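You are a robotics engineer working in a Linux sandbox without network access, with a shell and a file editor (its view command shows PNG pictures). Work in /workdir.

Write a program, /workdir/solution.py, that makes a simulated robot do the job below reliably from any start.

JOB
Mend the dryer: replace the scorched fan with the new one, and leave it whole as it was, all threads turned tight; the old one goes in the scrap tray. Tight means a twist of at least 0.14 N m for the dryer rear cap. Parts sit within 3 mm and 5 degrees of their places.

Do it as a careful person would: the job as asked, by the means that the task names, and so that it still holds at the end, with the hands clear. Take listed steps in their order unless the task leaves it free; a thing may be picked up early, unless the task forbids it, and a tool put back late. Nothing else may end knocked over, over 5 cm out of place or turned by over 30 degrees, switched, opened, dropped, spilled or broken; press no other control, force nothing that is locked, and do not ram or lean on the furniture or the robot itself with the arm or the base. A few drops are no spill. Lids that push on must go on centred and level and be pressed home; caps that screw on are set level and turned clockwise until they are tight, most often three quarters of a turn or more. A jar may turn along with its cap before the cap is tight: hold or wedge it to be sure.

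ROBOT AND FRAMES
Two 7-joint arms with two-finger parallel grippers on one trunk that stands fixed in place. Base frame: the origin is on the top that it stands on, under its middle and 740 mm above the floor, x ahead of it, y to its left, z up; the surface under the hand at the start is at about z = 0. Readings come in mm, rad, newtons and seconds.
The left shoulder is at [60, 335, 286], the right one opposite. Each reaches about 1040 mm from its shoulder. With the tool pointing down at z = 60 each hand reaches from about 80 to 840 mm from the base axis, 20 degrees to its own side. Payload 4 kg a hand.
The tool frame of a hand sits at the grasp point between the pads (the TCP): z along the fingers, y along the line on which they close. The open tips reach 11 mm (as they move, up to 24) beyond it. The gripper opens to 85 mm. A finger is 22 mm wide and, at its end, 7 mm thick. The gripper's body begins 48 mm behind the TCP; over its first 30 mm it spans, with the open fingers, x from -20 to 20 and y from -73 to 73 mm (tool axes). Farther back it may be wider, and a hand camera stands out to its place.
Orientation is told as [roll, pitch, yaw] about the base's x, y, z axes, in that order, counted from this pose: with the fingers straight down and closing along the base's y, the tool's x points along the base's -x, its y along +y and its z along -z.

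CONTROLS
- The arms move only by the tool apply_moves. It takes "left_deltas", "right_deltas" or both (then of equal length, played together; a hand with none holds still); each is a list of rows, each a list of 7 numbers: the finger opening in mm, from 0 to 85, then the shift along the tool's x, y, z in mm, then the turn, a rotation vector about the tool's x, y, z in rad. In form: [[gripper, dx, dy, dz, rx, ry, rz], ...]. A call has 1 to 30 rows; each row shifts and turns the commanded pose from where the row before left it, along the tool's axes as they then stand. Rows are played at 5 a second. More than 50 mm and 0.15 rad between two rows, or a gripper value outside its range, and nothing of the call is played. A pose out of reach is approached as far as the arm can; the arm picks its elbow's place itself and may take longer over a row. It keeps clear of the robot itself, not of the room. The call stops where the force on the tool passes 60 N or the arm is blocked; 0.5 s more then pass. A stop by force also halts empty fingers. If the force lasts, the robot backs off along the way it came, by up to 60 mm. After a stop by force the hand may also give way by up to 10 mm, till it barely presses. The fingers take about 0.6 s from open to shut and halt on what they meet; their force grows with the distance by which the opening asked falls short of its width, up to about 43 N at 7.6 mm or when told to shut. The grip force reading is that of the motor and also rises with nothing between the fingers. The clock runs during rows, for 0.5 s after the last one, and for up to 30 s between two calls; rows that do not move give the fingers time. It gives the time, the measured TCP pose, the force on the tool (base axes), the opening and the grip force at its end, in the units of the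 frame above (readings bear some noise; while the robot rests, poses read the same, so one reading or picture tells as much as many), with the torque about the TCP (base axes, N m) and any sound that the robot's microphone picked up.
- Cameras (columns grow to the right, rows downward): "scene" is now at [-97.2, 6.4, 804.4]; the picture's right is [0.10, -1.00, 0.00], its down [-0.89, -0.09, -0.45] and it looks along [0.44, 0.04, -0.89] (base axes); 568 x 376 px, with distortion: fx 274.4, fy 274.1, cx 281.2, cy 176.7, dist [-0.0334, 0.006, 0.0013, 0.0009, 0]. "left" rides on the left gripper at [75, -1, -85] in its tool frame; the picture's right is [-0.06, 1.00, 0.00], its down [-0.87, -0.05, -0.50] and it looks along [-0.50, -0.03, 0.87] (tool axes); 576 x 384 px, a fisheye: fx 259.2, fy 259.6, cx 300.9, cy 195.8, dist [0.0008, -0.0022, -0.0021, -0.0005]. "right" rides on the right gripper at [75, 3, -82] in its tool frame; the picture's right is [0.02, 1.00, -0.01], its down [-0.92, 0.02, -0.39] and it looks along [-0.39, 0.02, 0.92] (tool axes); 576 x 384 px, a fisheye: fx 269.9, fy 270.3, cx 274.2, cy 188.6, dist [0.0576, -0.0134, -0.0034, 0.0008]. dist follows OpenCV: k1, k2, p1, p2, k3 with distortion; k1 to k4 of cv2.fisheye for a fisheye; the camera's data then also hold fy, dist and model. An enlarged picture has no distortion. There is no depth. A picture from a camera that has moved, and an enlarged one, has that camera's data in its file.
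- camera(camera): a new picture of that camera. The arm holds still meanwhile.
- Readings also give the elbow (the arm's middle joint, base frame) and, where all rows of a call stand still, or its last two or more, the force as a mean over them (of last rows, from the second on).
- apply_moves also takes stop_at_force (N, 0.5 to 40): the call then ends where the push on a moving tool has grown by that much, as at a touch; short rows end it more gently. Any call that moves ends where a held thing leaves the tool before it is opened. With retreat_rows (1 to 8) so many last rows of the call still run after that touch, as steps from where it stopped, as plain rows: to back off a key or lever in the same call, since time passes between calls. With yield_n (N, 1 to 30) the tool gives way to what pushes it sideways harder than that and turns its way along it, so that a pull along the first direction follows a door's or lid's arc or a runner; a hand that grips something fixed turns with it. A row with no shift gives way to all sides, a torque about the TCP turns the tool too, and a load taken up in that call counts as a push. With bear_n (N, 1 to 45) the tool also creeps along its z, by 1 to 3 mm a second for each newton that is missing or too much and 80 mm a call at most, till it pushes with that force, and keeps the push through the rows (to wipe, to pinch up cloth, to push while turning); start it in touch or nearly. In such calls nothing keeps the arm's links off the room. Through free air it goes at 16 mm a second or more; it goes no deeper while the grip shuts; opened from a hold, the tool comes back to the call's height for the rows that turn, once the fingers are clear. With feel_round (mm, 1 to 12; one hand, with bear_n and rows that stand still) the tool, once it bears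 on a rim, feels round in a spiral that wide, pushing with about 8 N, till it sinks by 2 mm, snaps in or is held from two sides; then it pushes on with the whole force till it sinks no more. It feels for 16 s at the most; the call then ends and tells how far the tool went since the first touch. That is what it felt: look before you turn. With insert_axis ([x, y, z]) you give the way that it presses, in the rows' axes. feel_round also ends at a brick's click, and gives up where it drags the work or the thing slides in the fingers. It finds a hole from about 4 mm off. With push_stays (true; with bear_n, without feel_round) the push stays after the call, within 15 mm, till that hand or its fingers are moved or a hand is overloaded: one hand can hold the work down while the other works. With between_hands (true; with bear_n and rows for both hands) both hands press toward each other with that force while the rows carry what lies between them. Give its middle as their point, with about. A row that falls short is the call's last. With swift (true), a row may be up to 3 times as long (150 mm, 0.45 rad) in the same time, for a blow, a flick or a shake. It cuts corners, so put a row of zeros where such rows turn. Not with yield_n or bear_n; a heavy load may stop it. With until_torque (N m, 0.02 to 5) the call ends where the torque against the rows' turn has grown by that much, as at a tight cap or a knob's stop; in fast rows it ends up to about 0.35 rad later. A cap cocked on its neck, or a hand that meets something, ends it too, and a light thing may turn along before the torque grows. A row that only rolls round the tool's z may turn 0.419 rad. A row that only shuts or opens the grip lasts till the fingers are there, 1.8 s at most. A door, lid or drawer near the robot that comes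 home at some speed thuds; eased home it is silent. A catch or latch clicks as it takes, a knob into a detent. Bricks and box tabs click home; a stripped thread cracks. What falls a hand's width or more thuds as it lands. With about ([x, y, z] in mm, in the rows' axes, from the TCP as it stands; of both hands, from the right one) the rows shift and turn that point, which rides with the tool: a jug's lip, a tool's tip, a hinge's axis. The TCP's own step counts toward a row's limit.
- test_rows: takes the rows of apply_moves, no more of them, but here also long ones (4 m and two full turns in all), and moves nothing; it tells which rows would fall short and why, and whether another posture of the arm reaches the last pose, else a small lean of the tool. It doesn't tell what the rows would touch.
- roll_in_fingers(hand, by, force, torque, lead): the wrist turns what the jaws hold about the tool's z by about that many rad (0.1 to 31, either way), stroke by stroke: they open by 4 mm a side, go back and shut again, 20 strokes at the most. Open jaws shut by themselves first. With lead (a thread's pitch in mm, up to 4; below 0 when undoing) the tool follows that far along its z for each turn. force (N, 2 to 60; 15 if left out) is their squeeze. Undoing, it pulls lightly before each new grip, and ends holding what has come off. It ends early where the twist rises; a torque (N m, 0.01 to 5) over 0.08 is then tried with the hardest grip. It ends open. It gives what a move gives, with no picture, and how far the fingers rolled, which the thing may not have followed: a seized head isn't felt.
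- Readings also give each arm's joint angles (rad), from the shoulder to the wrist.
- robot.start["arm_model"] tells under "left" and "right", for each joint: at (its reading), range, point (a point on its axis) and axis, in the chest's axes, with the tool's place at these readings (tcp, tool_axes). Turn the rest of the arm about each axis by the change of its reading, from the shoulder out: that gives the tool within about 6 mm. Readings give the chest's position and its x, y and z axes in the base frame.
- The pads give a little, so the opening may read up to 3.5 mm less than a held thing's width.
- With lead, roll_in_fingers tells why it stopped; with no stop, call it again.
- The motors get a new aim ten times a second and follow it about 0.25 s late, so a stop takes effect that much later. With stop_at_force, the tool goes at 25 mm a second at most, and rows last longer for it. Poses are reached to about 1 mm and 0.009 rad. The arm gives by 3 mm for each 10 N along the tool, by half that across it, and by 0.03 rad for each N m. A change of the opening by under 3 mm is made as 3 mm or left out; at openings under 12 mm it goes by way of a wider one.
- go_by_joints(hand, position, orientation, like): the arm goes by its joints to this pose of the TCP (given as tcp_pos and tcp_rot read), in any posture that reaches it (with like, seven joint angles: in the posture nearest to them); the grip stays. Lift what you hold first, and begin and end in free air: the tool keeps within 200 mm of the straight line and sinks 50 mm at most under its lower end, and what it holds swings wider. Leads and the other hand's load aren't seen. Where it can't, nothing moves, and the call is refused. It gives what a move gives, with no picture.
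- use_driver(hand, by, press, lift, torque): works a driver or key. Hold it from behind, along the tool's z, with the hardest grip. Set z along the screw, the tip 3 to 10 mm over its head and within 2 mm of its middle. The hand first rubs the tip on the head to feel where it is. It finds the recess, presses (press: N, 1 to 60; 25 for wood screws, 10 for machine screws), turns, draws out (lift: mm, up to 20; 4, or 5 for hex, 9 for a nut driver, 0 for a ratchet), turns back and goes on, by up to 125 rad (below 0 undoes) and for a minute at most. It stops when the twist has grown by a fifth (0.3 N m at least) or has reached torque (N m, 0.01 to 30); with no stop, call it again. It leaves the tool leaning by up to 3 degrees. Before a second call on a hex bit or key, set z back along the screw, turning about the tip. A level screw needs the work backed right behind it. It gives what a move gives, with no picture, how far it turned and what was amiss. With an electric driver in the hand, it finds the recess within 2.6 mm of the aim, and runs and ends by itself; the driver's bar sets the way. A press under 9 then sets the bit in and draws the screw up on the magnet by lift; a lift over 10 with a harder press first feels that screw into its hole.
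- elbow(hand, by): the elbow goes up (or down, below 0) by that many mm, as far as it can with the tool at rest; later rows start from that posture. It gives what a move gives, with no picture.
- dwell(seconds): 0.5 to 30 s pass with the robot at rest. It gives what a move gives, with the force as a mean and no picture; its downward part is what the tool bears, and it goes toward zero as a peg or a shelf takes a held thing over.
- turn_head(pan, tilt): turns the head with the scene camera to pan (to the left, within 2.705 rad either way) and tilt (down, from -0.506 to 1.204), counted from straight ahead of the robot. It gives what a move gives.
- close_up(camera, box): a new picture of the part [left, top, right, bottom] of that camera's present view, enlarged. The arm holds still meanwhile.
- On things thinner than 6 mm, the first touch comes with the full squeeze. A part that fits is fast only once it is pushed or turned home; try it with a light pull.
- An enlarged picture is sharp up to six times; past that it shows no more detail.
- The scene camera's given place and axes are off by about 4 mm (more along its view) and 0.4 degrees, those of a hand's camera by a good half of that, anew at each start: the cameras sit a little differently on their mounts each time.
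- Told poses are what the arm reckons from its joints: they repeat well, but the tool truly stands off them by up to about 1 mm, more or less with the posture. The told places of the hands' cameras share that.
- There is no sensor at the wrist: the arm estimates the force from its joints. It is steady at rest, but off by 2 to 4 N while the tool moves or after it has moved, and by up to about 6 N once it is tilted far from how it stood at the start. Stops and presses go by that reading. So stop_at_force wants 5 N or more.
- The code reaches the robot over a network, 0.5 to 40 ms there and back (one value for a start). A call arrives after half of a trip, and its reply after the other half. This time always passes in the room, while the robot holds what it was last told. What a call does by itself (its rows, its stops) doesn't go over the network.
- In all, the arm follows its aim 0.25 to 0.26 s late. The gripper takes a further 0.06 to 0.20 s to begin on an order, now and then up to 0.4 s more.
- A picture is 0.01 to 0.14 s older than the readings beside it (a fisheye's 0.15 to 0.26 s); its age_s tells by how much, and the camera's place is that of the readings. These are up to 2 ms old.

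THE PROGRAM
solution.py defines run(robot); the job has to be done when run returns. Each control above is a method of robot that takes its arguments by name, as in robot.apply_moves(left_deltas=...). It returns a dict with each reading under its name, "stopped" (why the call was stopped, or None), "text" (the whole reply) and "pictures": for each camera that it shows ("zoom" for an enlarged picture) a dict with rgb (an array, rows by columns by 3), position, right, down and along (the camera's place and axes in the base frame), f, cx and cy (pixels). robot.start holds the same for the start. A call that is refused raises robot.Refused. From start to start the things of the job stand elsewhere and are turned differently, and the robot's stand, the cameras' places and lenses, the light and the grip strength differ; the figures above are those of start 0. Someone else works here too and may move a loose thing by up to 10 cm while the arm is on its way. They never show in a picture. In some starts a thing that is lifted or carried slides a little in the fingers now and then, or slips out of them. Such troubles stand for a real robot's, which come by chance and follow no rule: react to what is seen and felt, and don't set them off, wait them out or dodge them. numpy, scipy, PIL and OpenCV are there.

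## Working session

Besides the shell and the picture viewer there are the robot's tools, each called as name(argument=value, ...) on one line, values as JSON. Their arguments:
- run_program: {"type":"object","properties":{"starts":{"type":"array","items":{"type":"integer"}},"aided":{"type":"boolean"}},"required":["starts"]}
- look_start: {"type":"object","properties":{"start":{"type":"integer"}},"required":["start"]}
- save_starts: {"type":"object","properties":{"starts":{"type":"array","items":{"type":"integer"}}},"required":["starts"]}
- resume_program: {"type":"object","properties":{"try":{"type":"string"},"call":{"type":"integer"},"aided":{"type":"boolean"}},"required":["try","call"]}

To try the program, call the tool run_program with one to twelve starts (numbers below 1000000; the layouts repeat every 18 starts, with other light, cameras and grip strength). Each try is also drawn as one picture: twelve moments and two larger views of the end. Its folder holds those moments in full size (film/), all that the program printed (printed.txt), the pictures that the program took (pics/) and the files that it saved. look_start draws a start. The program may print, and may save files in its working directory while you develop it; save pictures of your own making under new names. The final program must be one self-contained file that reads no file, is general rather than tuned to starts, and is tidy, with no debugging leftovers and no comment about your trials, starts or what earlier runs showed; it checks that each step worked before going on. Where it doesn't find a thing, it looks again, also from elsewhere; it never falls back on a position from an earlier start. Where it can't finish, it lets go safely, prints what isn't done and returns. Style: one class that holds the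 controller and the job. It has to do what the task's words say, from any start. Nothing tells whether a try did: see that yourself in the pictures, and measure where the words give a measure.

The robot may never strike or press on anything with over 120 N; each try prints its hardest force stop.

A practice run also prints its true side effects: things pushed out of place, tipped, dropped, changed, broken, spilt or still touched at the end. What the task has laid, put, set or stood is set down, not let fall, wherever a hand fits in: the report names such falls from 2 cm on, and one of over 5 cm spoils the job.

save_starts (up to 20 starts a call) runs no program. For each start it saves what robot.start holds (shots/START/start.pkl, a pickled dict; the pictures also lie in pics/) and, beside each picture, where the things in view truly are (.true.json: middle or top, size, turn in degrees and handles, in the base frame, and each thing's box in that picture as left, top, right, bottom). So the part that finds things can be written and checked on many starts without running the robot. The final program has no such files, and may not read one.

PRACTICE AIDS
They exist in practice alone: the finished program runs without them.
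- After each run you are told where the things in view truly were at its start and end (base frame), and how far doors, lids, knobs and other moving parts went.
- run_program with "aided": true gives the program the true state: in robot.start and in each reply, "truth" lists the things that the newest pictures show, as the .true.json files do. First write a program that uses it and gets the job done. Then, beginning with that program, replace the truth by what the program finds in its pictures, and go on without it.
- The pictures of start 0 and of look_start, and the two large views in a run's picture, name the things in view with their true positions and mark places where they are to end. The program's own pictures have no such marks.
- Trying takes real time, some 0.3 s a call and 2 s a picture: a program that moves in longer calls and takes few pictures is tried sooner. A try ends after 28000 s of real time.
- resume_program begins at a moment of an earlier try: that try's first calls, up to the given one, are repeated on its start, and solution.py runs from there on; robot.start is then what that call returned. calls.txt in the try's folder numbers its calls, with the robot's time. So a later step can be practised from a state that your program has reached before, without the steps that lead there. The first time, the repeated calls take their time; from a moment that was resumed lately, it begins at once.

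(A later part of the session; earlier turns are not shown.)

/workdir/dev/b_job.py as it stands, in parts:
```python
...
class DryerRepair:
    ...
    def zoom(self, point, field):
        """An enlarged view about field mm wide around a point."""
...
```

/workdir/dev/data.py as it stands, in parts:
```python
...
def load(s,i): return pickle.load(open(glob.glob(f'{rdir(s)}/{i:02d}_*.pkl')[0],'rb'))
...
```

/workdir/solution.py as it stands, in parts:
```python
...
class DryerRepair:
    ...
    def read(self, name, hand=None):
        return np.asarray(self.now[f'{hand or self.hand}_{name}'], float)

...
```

run_program(starts=[5008,20021,31074,47005,68012,90009,123400,250013,377004,512005,700016,999015])

```text
start 5008: the program ran to its end; ended at 598 s after 416 calls; force stops 0; side effects: none; picture: runs/049_start5008/film.png
truly, at the start (base frame, mm): new fan middle [197.0, 270.0, 10.0], turned 51.0 degrees; dryer rear cap middle [148.0, 99.0, 179.0], turned -176.0 degrees; scrap tray top [66.0, -180.0, 3.0], turned -90.0 degrees; comb nozzle box middle [358.0, -338.0, 53.0], turned -131.0 degrees; dryer repair leaflet middle [396.0, 392.0, 136.0], turned -104.0 degrees
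truly, at the end (base frame, mm): new fan middle [148.0, 99.0, 178.0], turned 103.0 degrees; dryer rear cap middle [148.0, 99.0, 177.0], turned -2.0 degrees; scorched fan middle [72.0, -161.0, 14.0], turned -9.0 degrees; scrap tray top [66.0, -180.0, 3.0], turned -90.0 degrees; scrap tray middle [66.0, -180.0, 13.0], turned -90.0 degrees; comb nozzle box middle [358.0, -338.0, 53.0], turned -131.0 degrees
The dryer is mended.

start 20021: the program ran to its end; ended at 569 s after 399 calls; force stops 0; side effects: none; picture: runs/049_start20021/film.png
truly, at the start (base frame, mm): new fan middle [209.0, 254.0, 8.0], turned -76.0 degrees; dryer rear cap middle [286.0, 139.0, 162.0], turned -52.0 degrees; scrap tray top [195.0, -137.0, 2.0], turned -87.0 degrees; dryer repair leaflet middle [496.0, 461.0, 133.0], turned -107.0 degrees
truly, at the end (base frame, mm): new fan middle [286.0, 139.0, 160.0], turned -89.0 degrees; dryer rear cap middle [286.0, 139.0, 159.0], turned 47.0 degrees; scorched fan middle [197.0, -136.0, 11.0], turned -124.0 degrees; scrap tray top [195.0, -137.0, 2.0], turned -87.0 degrees; scrap tray middle [195.0, -137.0, 12.0], turned -87.0 degrees; comb nozzle box middle [440.0, -361.0, 45.0], turned -157.0 degrees
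The dryer is mended.

start 31074: the program ran to its end; ended at 649 s after 453 calls; force stops 0; side effects: none; picture: runs/049_start31074/film.png
truly, at the start (base frame, mm): new fan middle [413.0, 197.0, 3.0], turned 104.0 degrees; dryer rear cap middle [308.0, 96.0, 167.0], turned -126.0 degrees; scrap tray top [82.0, -127.0, -3.0], turned -127.0 degrees; comb nozzle box middle [321.0, -379.0, 45.0], turned -107.0 degrees; dryer repair leaflet middle [628.0, 158.0, 131.0], turned -124.0 degrees
truly, at the end (base frame, mm): new fan middle [308.0, 96.0, 168.0], turned 20.0 degrees; dryer rear cap middle [308.0, 96.0, 167.0], turned 22.0 degrees; scorched fan middle [66.0, -149.0, 7.0], turned -139.0 degrees; scrap tray top [82.0, -127.0, -3.0], turned -127.0 degrees; scrap tray middle [82.0, -127.0, 7.0], turned -127.0 degrees; comb nozzle box middle [321.0, -379.0, 45.0], turned -107.0 degrees; diffuser nozzle box middle [177.0, -515.0, 59.0], turned -165.0 degrees
Trying to press on the new fan: the fingers missed the new fan.
The dryer is mended.

start 47005: the program ran to its end; ended at 649 s after 481 calls; force stops 0; side effects: none; picture: runs/049_start47005/film.png
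truly, at the start (base frame, mm): new fan middle [139.0, 197.0, 3.0], turned 61.0 degrees; dryer rear cap middle [186.0, 91.0, 163.0], turned -83.0 degrees; scrap tray top [161.0, -222.0, -3.0], turned -76.0 degrees; dryer repair leaflet middle [348.0, 302.0, 120.0], turned -89.0 degrees
truly, at the end (base frame, mm): new fan middle [186.0, 91.0, 164.0], turned 91.0 degrees; dryer rear cap middle [186.0, 91.0, 163.0], turned -75.0 degrees; scorched fan middle [157.0, -225.0, 7.0], turned -123.0 degrees; scrap tray top [161.0, -222.0, -3.0], turned -76.0 degrees; scrap tray middle [161.0, -222.0, 7.0], turned -76.0 degrees; comb nozzle box middle [515.0, -314.0, 30.0], turned 46.0 degrees
Trying to press on the new fan: the new fan slipped out of the fingers.
Trying to put back the filter: the filter has slid in the fingers.
The dryer is mended.

start 68012: the program ran to its end; ended at 675 s after 462 calls; force stops 0; side effects: none; picture: runs/049_start68012/film.png
truly, at the start (base frame, mm): new fan middle [176.0, 302.0, 8.0], turned -58.0 degrees; dryer rear cap middle [206.0, 140.0, 182.0], turned -96.0 degrees; scrap tray top [123.0, -158.0, 2.0], turned -95.0 degrees; dryer repair leaflet middle [458.0, 303.0, 141.0], turned -103.0 degrees
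truly, at the end (base frame, mm): new fan middle [206.0, 140.0, 183.0], turned -16.0 degrees; dryer rear cap middle [206.0, 140.0, 182.0], turned -21.0 degrees; scorched fan middle [116.0, -159.0, 12.0], turned -168.0 degrees; scrap tray top [123.0, -158.0, 2.0], turned -95.0 degrees; scrap tray middle [123.0, -158.0, 11.0], turned -95.0 degrees; comb nozzle box middle [420.0, -307.0, 24.0], turned -123.0 degrees
The dryer is mended.

start 90009: the program ran to its end; ended at 621 s after 452 calls; force stops 0; side effects: none; picture: runs/049_start90009/film.png
truly, at the start (base frame, mm): new fan middle [358.0, 101.0, 9.0], turned 80.0 degrees; dryer rear cap middle [269.0, 27.0, 172.0], turned -123.0 degrees; scrap tray top [34.0, -183.0, 3.0], turned -124.0 degrees; dryer repair leaflet middle [550.0, 69.0, 130.0], turned -125.0 degrees; comb nozzle box middle [288.0, -460.0, 53.0], turned -137.0 degrees
truly, at the end (base frame, mm): new fan middle [269.0, 27.0, 173.0], turned -37.0 degrees; dryer rear cap middle [269.0, 27.0, 172.0], turned -40.0 degrees; scorched fan middle [45.0, -185.0, 13.0], turned -11.0 degrees; scrap tray top [34.0, -183.0, 3.0], turned -124.0 degrees; scrap tray middle [34.0, -183.0, 13.0], turned -124.0 degrees; comb nozzle box middle [288.0, -460.0, 53.0], turned -137.0 degrees
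Trying to press on the new fan: the new fan slipped out of the fingers.
The dryer is mended.

start 123400: the program ran to its end; ended at 787 s after 572 calls; force stops 0; side effects: none; picture: runs/049_start123400/film.png
truly, at the start (base frame, mm): new fan middle [154.0, 109.0, 2.0], turned -133.0 degrees; dryer rear cap middle [204.0, 205.0, 158.0], turned -82.0 degrees; scrap tray top [188.0, -84.0, -4.0], turned -79.0 degrees; dryer repair leaflet middle [285.0, 555.0, 130.0], turned -92.0 degrees; comb nozzle box middle [541.0, -142.0, 45.0], turned -101.0 degrees; scrap tray middle [188.0, -84.0, 6.0], turned -79.0 degrees
truly, at the end (base frame, mm): dryer rear cap middle [204.0, 205.0, 158.0], turned -16.0 degrees; scorched fan middle [188.0, -85.0, 6.0], turned -61.0 degrees; scrap tray top [188.0, -84.0, -4.0], turned -79.0 degrees; scrap tray middle [188.0, -84.0, 6.0], turned -79.0 degrees; comb nozzle box middle [541.0, -142.0, 45.0], turned -101.0 degrees
Trying to press on the new fan: the new fan slipped out of the fingers.
Trying to put back the filter: the filter has slid in the fingers.
The dryer is mended.

start 250013: the program ran to its end; ended at 656 s after 467 calls; force stops 0; side effects: none; picture: runs/049_start250013/film.png
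truly, at the start (base frame, mm): new fan middle [222.0, 340.0, 1.0], turned 43.0 degrees; dryer rear cap middle [283.0, 235.0, 174.0], turned 101.0 degrees; scrap tray top [274.0, -81.0, -5.0], turned -78.0 degrees; dryer repair leaflet middle [494.0, 451.0, 120.0], turned -80.0 degrees; scrap tray middle [274.0, -81.0, 5.0], turned -78.0 degrees
truly, at the end (base frame, mm): new fan middle [283.0, 235.0, 174.0], turned 114.0 degrees; dryer rear cap middle [283.0, 235.0, 173.0], turned -34.0 degrees; scorched fan middle [276.0, -82.0, 5.0], turned -104.0 degrees; scrap tray top [274.0, -81.0, -5.0], turned -78.0 degrees; scrap tray middle [274.0, -81.0, 5.0], turned -78.0 degrees; comb nozzle box middle [620.0, -168.0, 16.0], turned -64.0 degrees
Trying to press on the new fan: the fingers missed the new fan.
The dryer is mended.

start 377004: the program ran to its end; ended at 708 s after 512 calls; force stops 0; side effects: none; picture: runs/049_start377004/film.png
truly, at the start (base frame, mm): new fan middle [137.0, -53.0, 4.0], turned -143.0 degrees; dryer rear cap middle [167.0, 136.0, 168.0], turned -85.0 degrees; scrap tray top [148.0, -172.0, -3.0], turned -85.0 degrees; dryer repair leaflet middle [344.0, 407.0, 121.0], turned -99.0 degrees; comb nozzle box middle [472.0, -266.0, 48.0], turned -57.0 degrees; scrap tray middle [148.0, -172.0, 7.0], turned -85.0 degrees
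truly, at the end (base frame, mm): new fan middle [167.0, 136.0, 169.0], turned 156.0 degrees; dryer rear cap middle [167.0, 136.0, 168.0], turned -76.0 degrees; scorched fan middle [144.0, -152.0, 7.0], turned -131.0 degrees; scrap tray top [148.0, -172.0, -3.0], turned -85.0 degrees; scrap tray middle [148.0, -172.0, 7.0], turned -85.0 degrees; comb nozzle box middle [472.0, -266.0, 48.0], turned -57.0 degrees
The dryer is mended.

start 512005: the program ran to its end; ended at 673 s after 455 calls; force stops 0; side effects: none; picture: runs/049_start512005/film.png
truly, at the start (base frame, mm): new fan middle [217.0, 108.0, 3.0], turned 32.0 degrees; dryer rear cap middle [312.0, 147.0, 164.0], turned 46.0 degrees; scrap tray top [222.0, -160.0, -3.0], turned -107.0 degrees; dryer repair leaflet middle [462.0, 441.0, 136.0], turned -82.0 degrees; scrap tray middle [222.0, -160.0, 6.0], turned -107.0 degrees
truly, at the end (base frame, mm): new fan middle [312.0, 147.0, 164.0], turned -31.0 degrees; dryer rear cap middle [312.0, 147.0, 164.0], turned 57.0 degrees; scorched fan middle [222.0, -159.0, 7.0], turned -91.0 degrees; scrap tray top [222.0, -160.0, -3.0], turned -107.0 degrees; scrap tray middle [222.0, -160.0, 6.0], turned -107.0 degrees
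The dryer is mended.

start 700016: the program ran to its end; ended at 604 s after 426 calls; force stops 0; side effects: none; picture: runs/049_start700016/film.png
truly, at the start (base frame, mm): new fan middle [357.0, 135.0, 7.0], turned -119.0 degrees; dryer rear cap middle [259.0, 26.0, 181.0], turned -129.0 degrees; scrap tray top [30.0, -180.0, 0.0], turned -117.0 degrees; dryer repair leaflet middle [618.0, 111.0, 131.0], turned -125.0 degrees
truly, at the end (base frame, mm): new fan middle [259.0, 26.0, 181.0], turned -117.0 degrees; dryer rear cap middle [259.0, 26.0, 181.0], turned -97.0 degrees; scorched fan middle [42.0, -185.0, 11.0], turned -22.0 degrees; scrap tray top [30.0, -180.0, 0.0], turned -117.0 degrees; scrap tray middle [30.0, -180.0, 10.0], turned -117.0 degrees; comb nozzle box middle [221.0, -459.0, 49.0], turned -92.0 degrees
The dryer is mended.

start 999015: the program ran to its end; ended at 555 s after 411 calls; force stops 0; side effects: none; picture: runs/049_start999015/film.png
truly, at the start (base frame, mm): new fan middle [252.0, 133.0, 7.0], turned -63.0 degrees; dryer rear cap middle [205.0, 9.0, 166.0], turned 163.0 degrees; scrap tray top [6.0, -192.0, 1.0], turned -113.0 degrees; dryer repair leaflet middle [505.0, 93.0, 120.0], turned -119.0 degrees
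truly, at the end (base frame, mm): new fan middle [205.0, 9.0, 165.0], turned -90.0 degrees; dryer rear cap middle [205.0, 9.0, 165.0], turned 23.0 degrees; scorched fan middle [3.0, -192.0, 11.0], turned -32.0 degrees; scrap tray top [6.0, -192.0, 1.0], turned -113.0 degrees; scrap tray middle [6.0, -192.0, 11.0], turned -113.0 degrees; comb nozzle box middle [215.0, -485.0, 44.0], turned -166.0 degrees
The dryer is mended.
```

```bash
cd /workdir && ls && wc -l solution.py && python3 -c "import ast;ast.parse(open('solution.py').read());print('ok')" && ls -d */ && ls runs 2>/dev/null | tail -40
```

```text
dev
pics
runs
shots
solution.py
start0
v
1252 solution.py
ok
dev/
pics/
runs/
shots/
start0/
v/
046_start68
046_start69
046_start70
046_start71
047_start124
047_start125
047_start126
047_start127
047_start128
047_start129
047_start130
047_start131
047_start132
047_start133
047_start134
047_start135
048_start136
048_start137
048_start138
048_start139
048_start140
048_start141
048_start142
048_start143
048_start144
048_start145
048_start146
048_start147
049_start123400
049_start20021
049_start250013
049_start31074
049_start377004
049_start47005
049_start5008
049_start512005
049_start68012
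049_start700016
049_start90009
049_start999015
```

```bash
cd /workdir && grep -n -i -E "open\(|imwrite|imread|truth|pickle|np\.load|np\.save|debug|TODO|start [0-9]|trial" solution.py; sed -n 1,60p solution.py
```

```text
"""Replace the scorched fan of a hair dryer that stands nose down in its stand.

The right arm does the job by its own camera and its sense of force; the left one steps in
where it lacks the room or the strength. Lengths are in mm and angles in rad.
A pose is [x, y, z, yaw, lean x, lean y]; a part's place is its top and its axis.
"""
import heapq
from contextlib import suppress
from itertools import product
from operator import attrgetter
from types import SimpleNamespace

import cv2
import numpy as np
from scipy import ndimage
from scipy.optimize import least_squares
from scipy.signal import fftconvolve
from scipy.spatial import cKDTree
from scipy.spatial.transform import Rotation

UP = np.array([0.0, 0.0, 1.0])
DOWN = np.diag([-1.0, 1.0, -1.0])  # the tool's axes at no roll, pitch or yaw
SHOULDER = {'left': np.array([60.0, 330.0, 286.0]), 'right': np.array([60.0, -330.0, 286.0])}
SENSE = {'left': -1, 'right': 1}  # the way that an arm's first and last joints count
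MAST = np.array([-120.0, 0.0, 100.0])  # the foot of the head's mast
UPPER_ARM, FOREARM, HAND = 421, 314, 309
WRIST_NEAR, WRIST_FAR = 285, 700  # how near to its shoulder and how far from it a wrist may go
LEANS = np.radians(np.arange(-40, 61, 10))  # the leans at which a hand can grip on the table
LOOKOUT = 380  # the height from which a hand surveys the table
CELL = 2.5  # the pitch of the table's map
SQUEEZE = 15  # how far under a part's width the fingers are sent


def unit(vectors):
    return vectors / np.maximum(np.linalg.norm(vectors, axis=-1, keepdims=True), 1e-9)


def level(angles):
    """The level unit vectors of these bearings."""
    return np.stack([np.cos(angles), np.sin(angles), np.zeros_like(angles)], -1)


def lattice(xs, ys, zs):
    return np.stack(np.meshgrid(xs, ys, zs, indexing='ij'), -1).astype(float)


def fingertip(opening):
    """How far the tips reach beyond the TCP at this opening."""
    return 24.4 - 13.4 * (opening / 85) ** 2


def pixels(view, points):
    """Where points of the base frame appear in a view."""
    p = (points - view.origin) @ view.axes
    if view.bend is None:
        scale = 1 / np.maximum(p[..., 2], 1e-3)
    else:
        off = np.hypot(p[..., 0], p[..., 1]) + 1e-9
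        angle = np.arctan2(off, p[..., 2])
        scale = angle * np.polyval(view.bend, np.minimum(angle, 1.4) ** 2) / off
```

```bash
cd /workdir && cat > /tmp/mont.py <<'E'
import glob, json, sys, os
import numpy as np, cv2
for run in ('048','049'):
    rows=[]
    for d in sorted(glob.glob(f'runs/{run}_*')):
        z=sorted(glob.glob(d+'/pics/*zoom.png'))
        pos=[np.array(json.load(open(f[:-4]+'.json'))['position']) for f in z]
        sel=[f for f,p in zip(z,pos) if np.linalg.norm(p-pos[5])<6]
        use=sel[-3:]+[z[-1]]
        ims=[cv2.resize(cv2.imread(f),(230,200)) for f in use]
        while len(ims)<4: ims.append(np.zeros_like(ims[0]))
        r=np.hstack(ims)
        cv2.putText(r,d.split('start')[1],(4,18),0,0.6,(0,0,255),2)
        rows.append(r)
    m=np.hstack([np.vstack(rows[:6]),np.vstack(rows[6:])])
    cv2.imwrite(f'v/final{run}.png',m)
E
python3 /tmp/mont.py; for d in runs/048_* runs/049_*; do echo "$d: $(tr '\n' '|' < $d/printed.txt | cut -c1-300)"; done
```

```text
runs/048_start136: The dryer is mended.|
runs/048_start137: The dryer is mended.|
runs/048_start138: The dryer is mended.|
runs/048_start139: Trying to press on the new fan: the new fan slipped out of the fingers.|Trying to press on the new fan: the new fan slipped out of the fingers.|Trying to put back the filter: the filter slipped out of the fingers.|The dryer is mended.|
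runs/048_start140: The dryer is mended.|
runs/048_start141: The dryer is mended.|
runs/048_start142: The dryer is mended.|
runs/048_start143: The dryer is mended.|
runs/048_start144: Trying to press on the new fan: the fingers missed the new fan.|The dryer is mended.|
runs/048_start145: The dryer is mended.|
runs/048_start146: Trying to press on the new fan: the new fan slipped out of the fingers.|Trying to screw the cap on tight: the cap has slid in the fingers.|The dryer is mended.|
runs/048_start147: Trying to press on the new fan: the new fan slipped out of the fingers.|The dryer is mended.|
runs/049_start123400: Trying to press on the new fan: the new fan slipped out of the fingers.|Trying to put back the filter: the filter has slid in the fingers.|The dryer is mended.|
runs/049_start20021: The dryer is mended.|
runs/049_start250013: Trying to press on the new fan: the fingers missed the new fan.|The dryer is mended.|
runs/049_start31074: Trying to press on the new fan: the fingers missed the new fan.|The dryer is mended.|
runs/049_start377004: The dryer is mended.|
runs/049_start47005: Trying to press on the new fan: the new fan slipped out of the fingers.|Trying to put back the filter: the filter has slid in the fingers.|The dryer is mended.|
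runs/049_start5008: The dryer is mended.|
runs/049_start512005: The dryer is mended.|
runs/049_start68012: The dryer is mended.|
runs/049_start700016: The dryer is mended.|
runs/049_start90009: Trying to press on the new fan: the new fan slipped out of the fingers.|The dryer is mended.|
runs/049_start999015: The dryer is mended.|
```

View /workdir/v/final048.png

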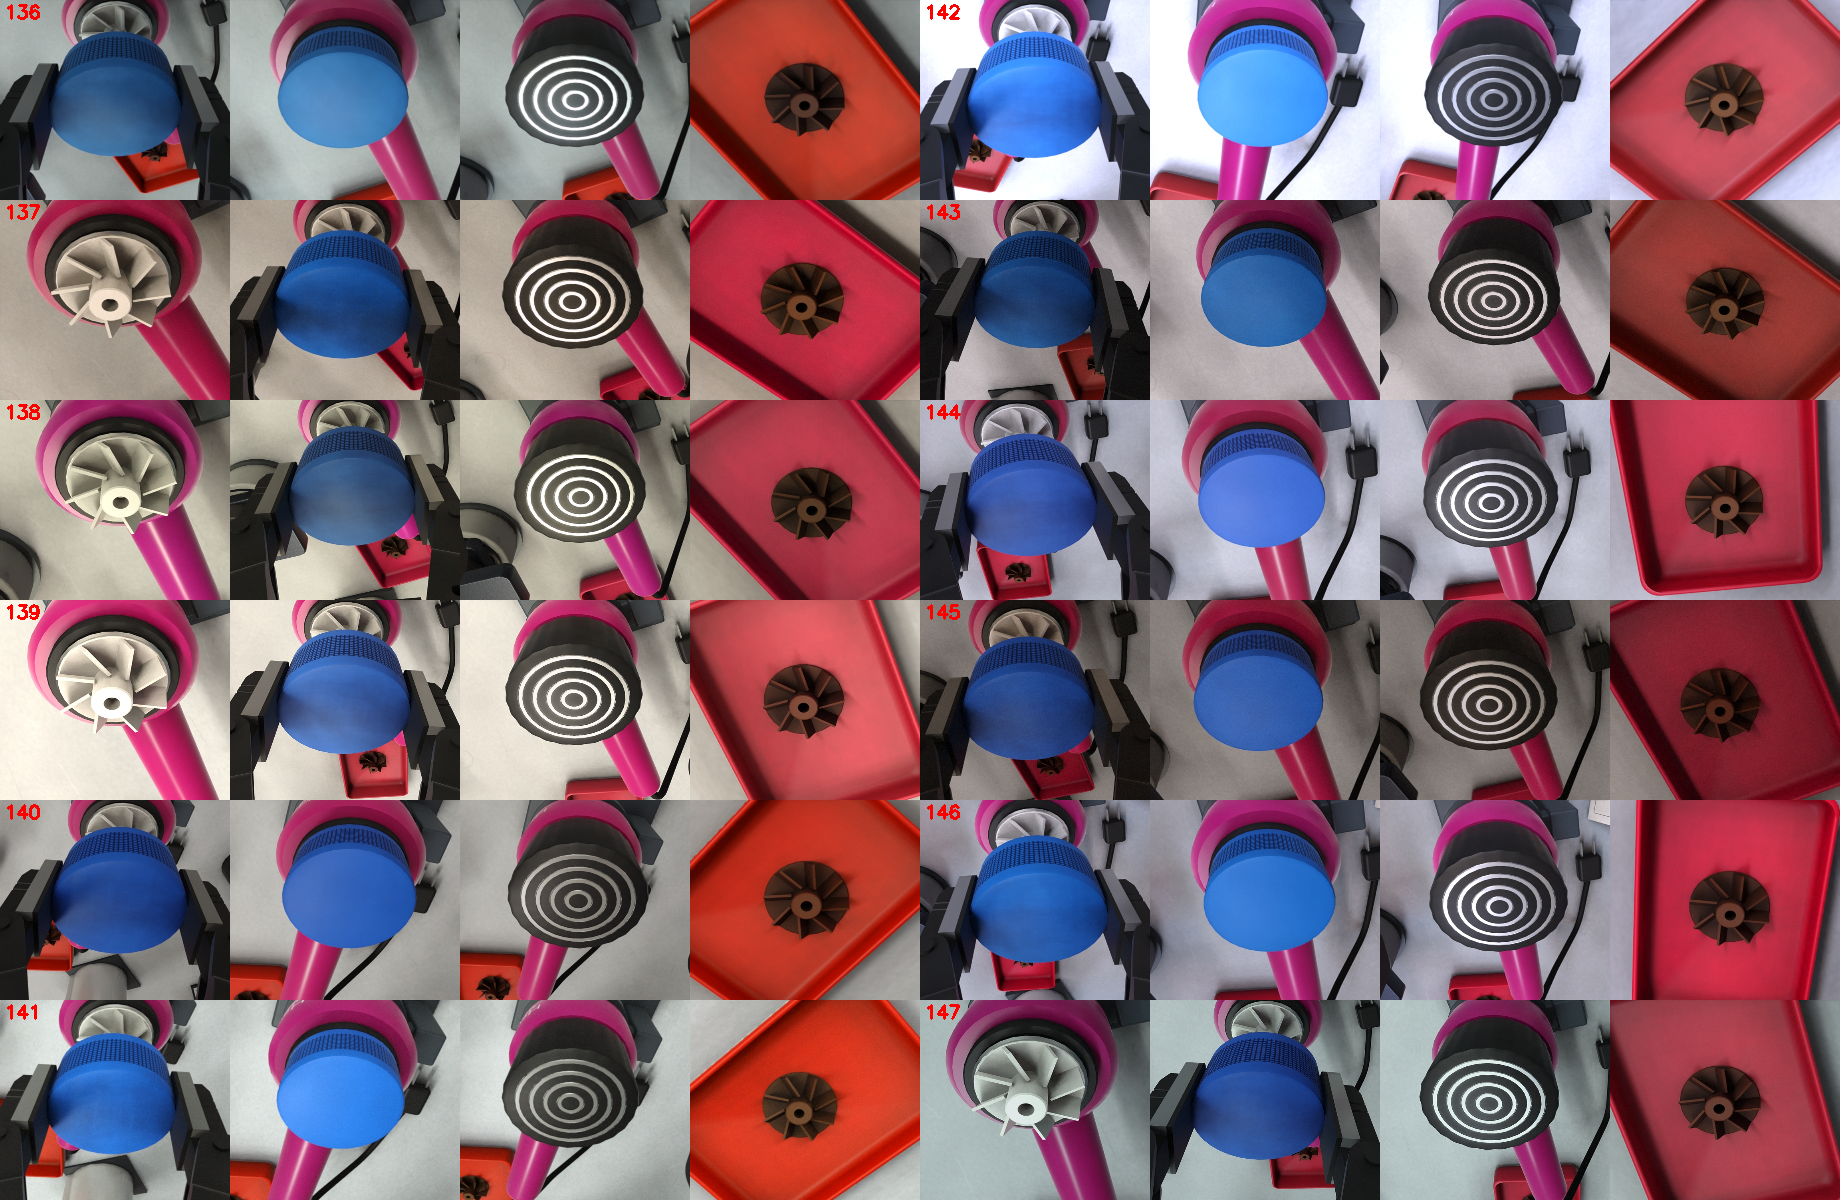

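View /workdir/v/final049.png

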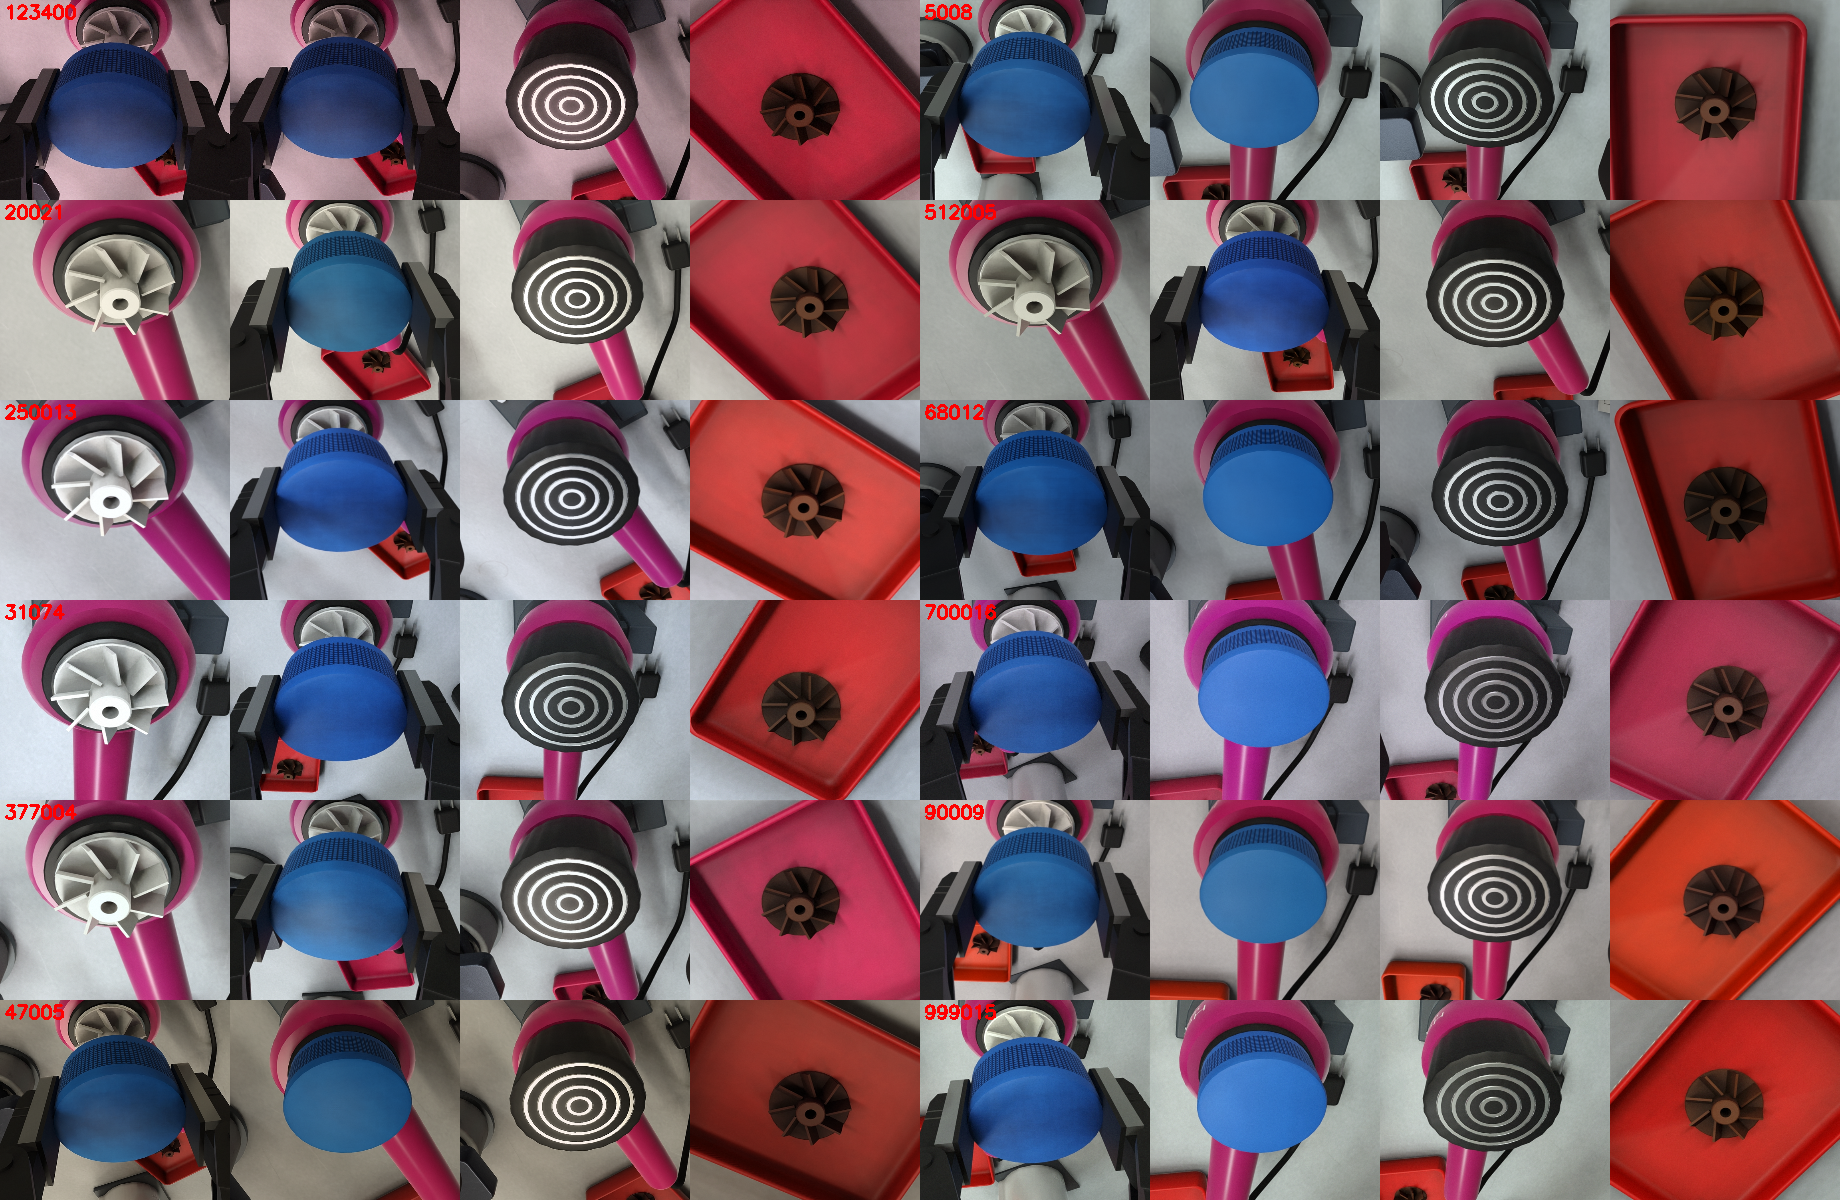

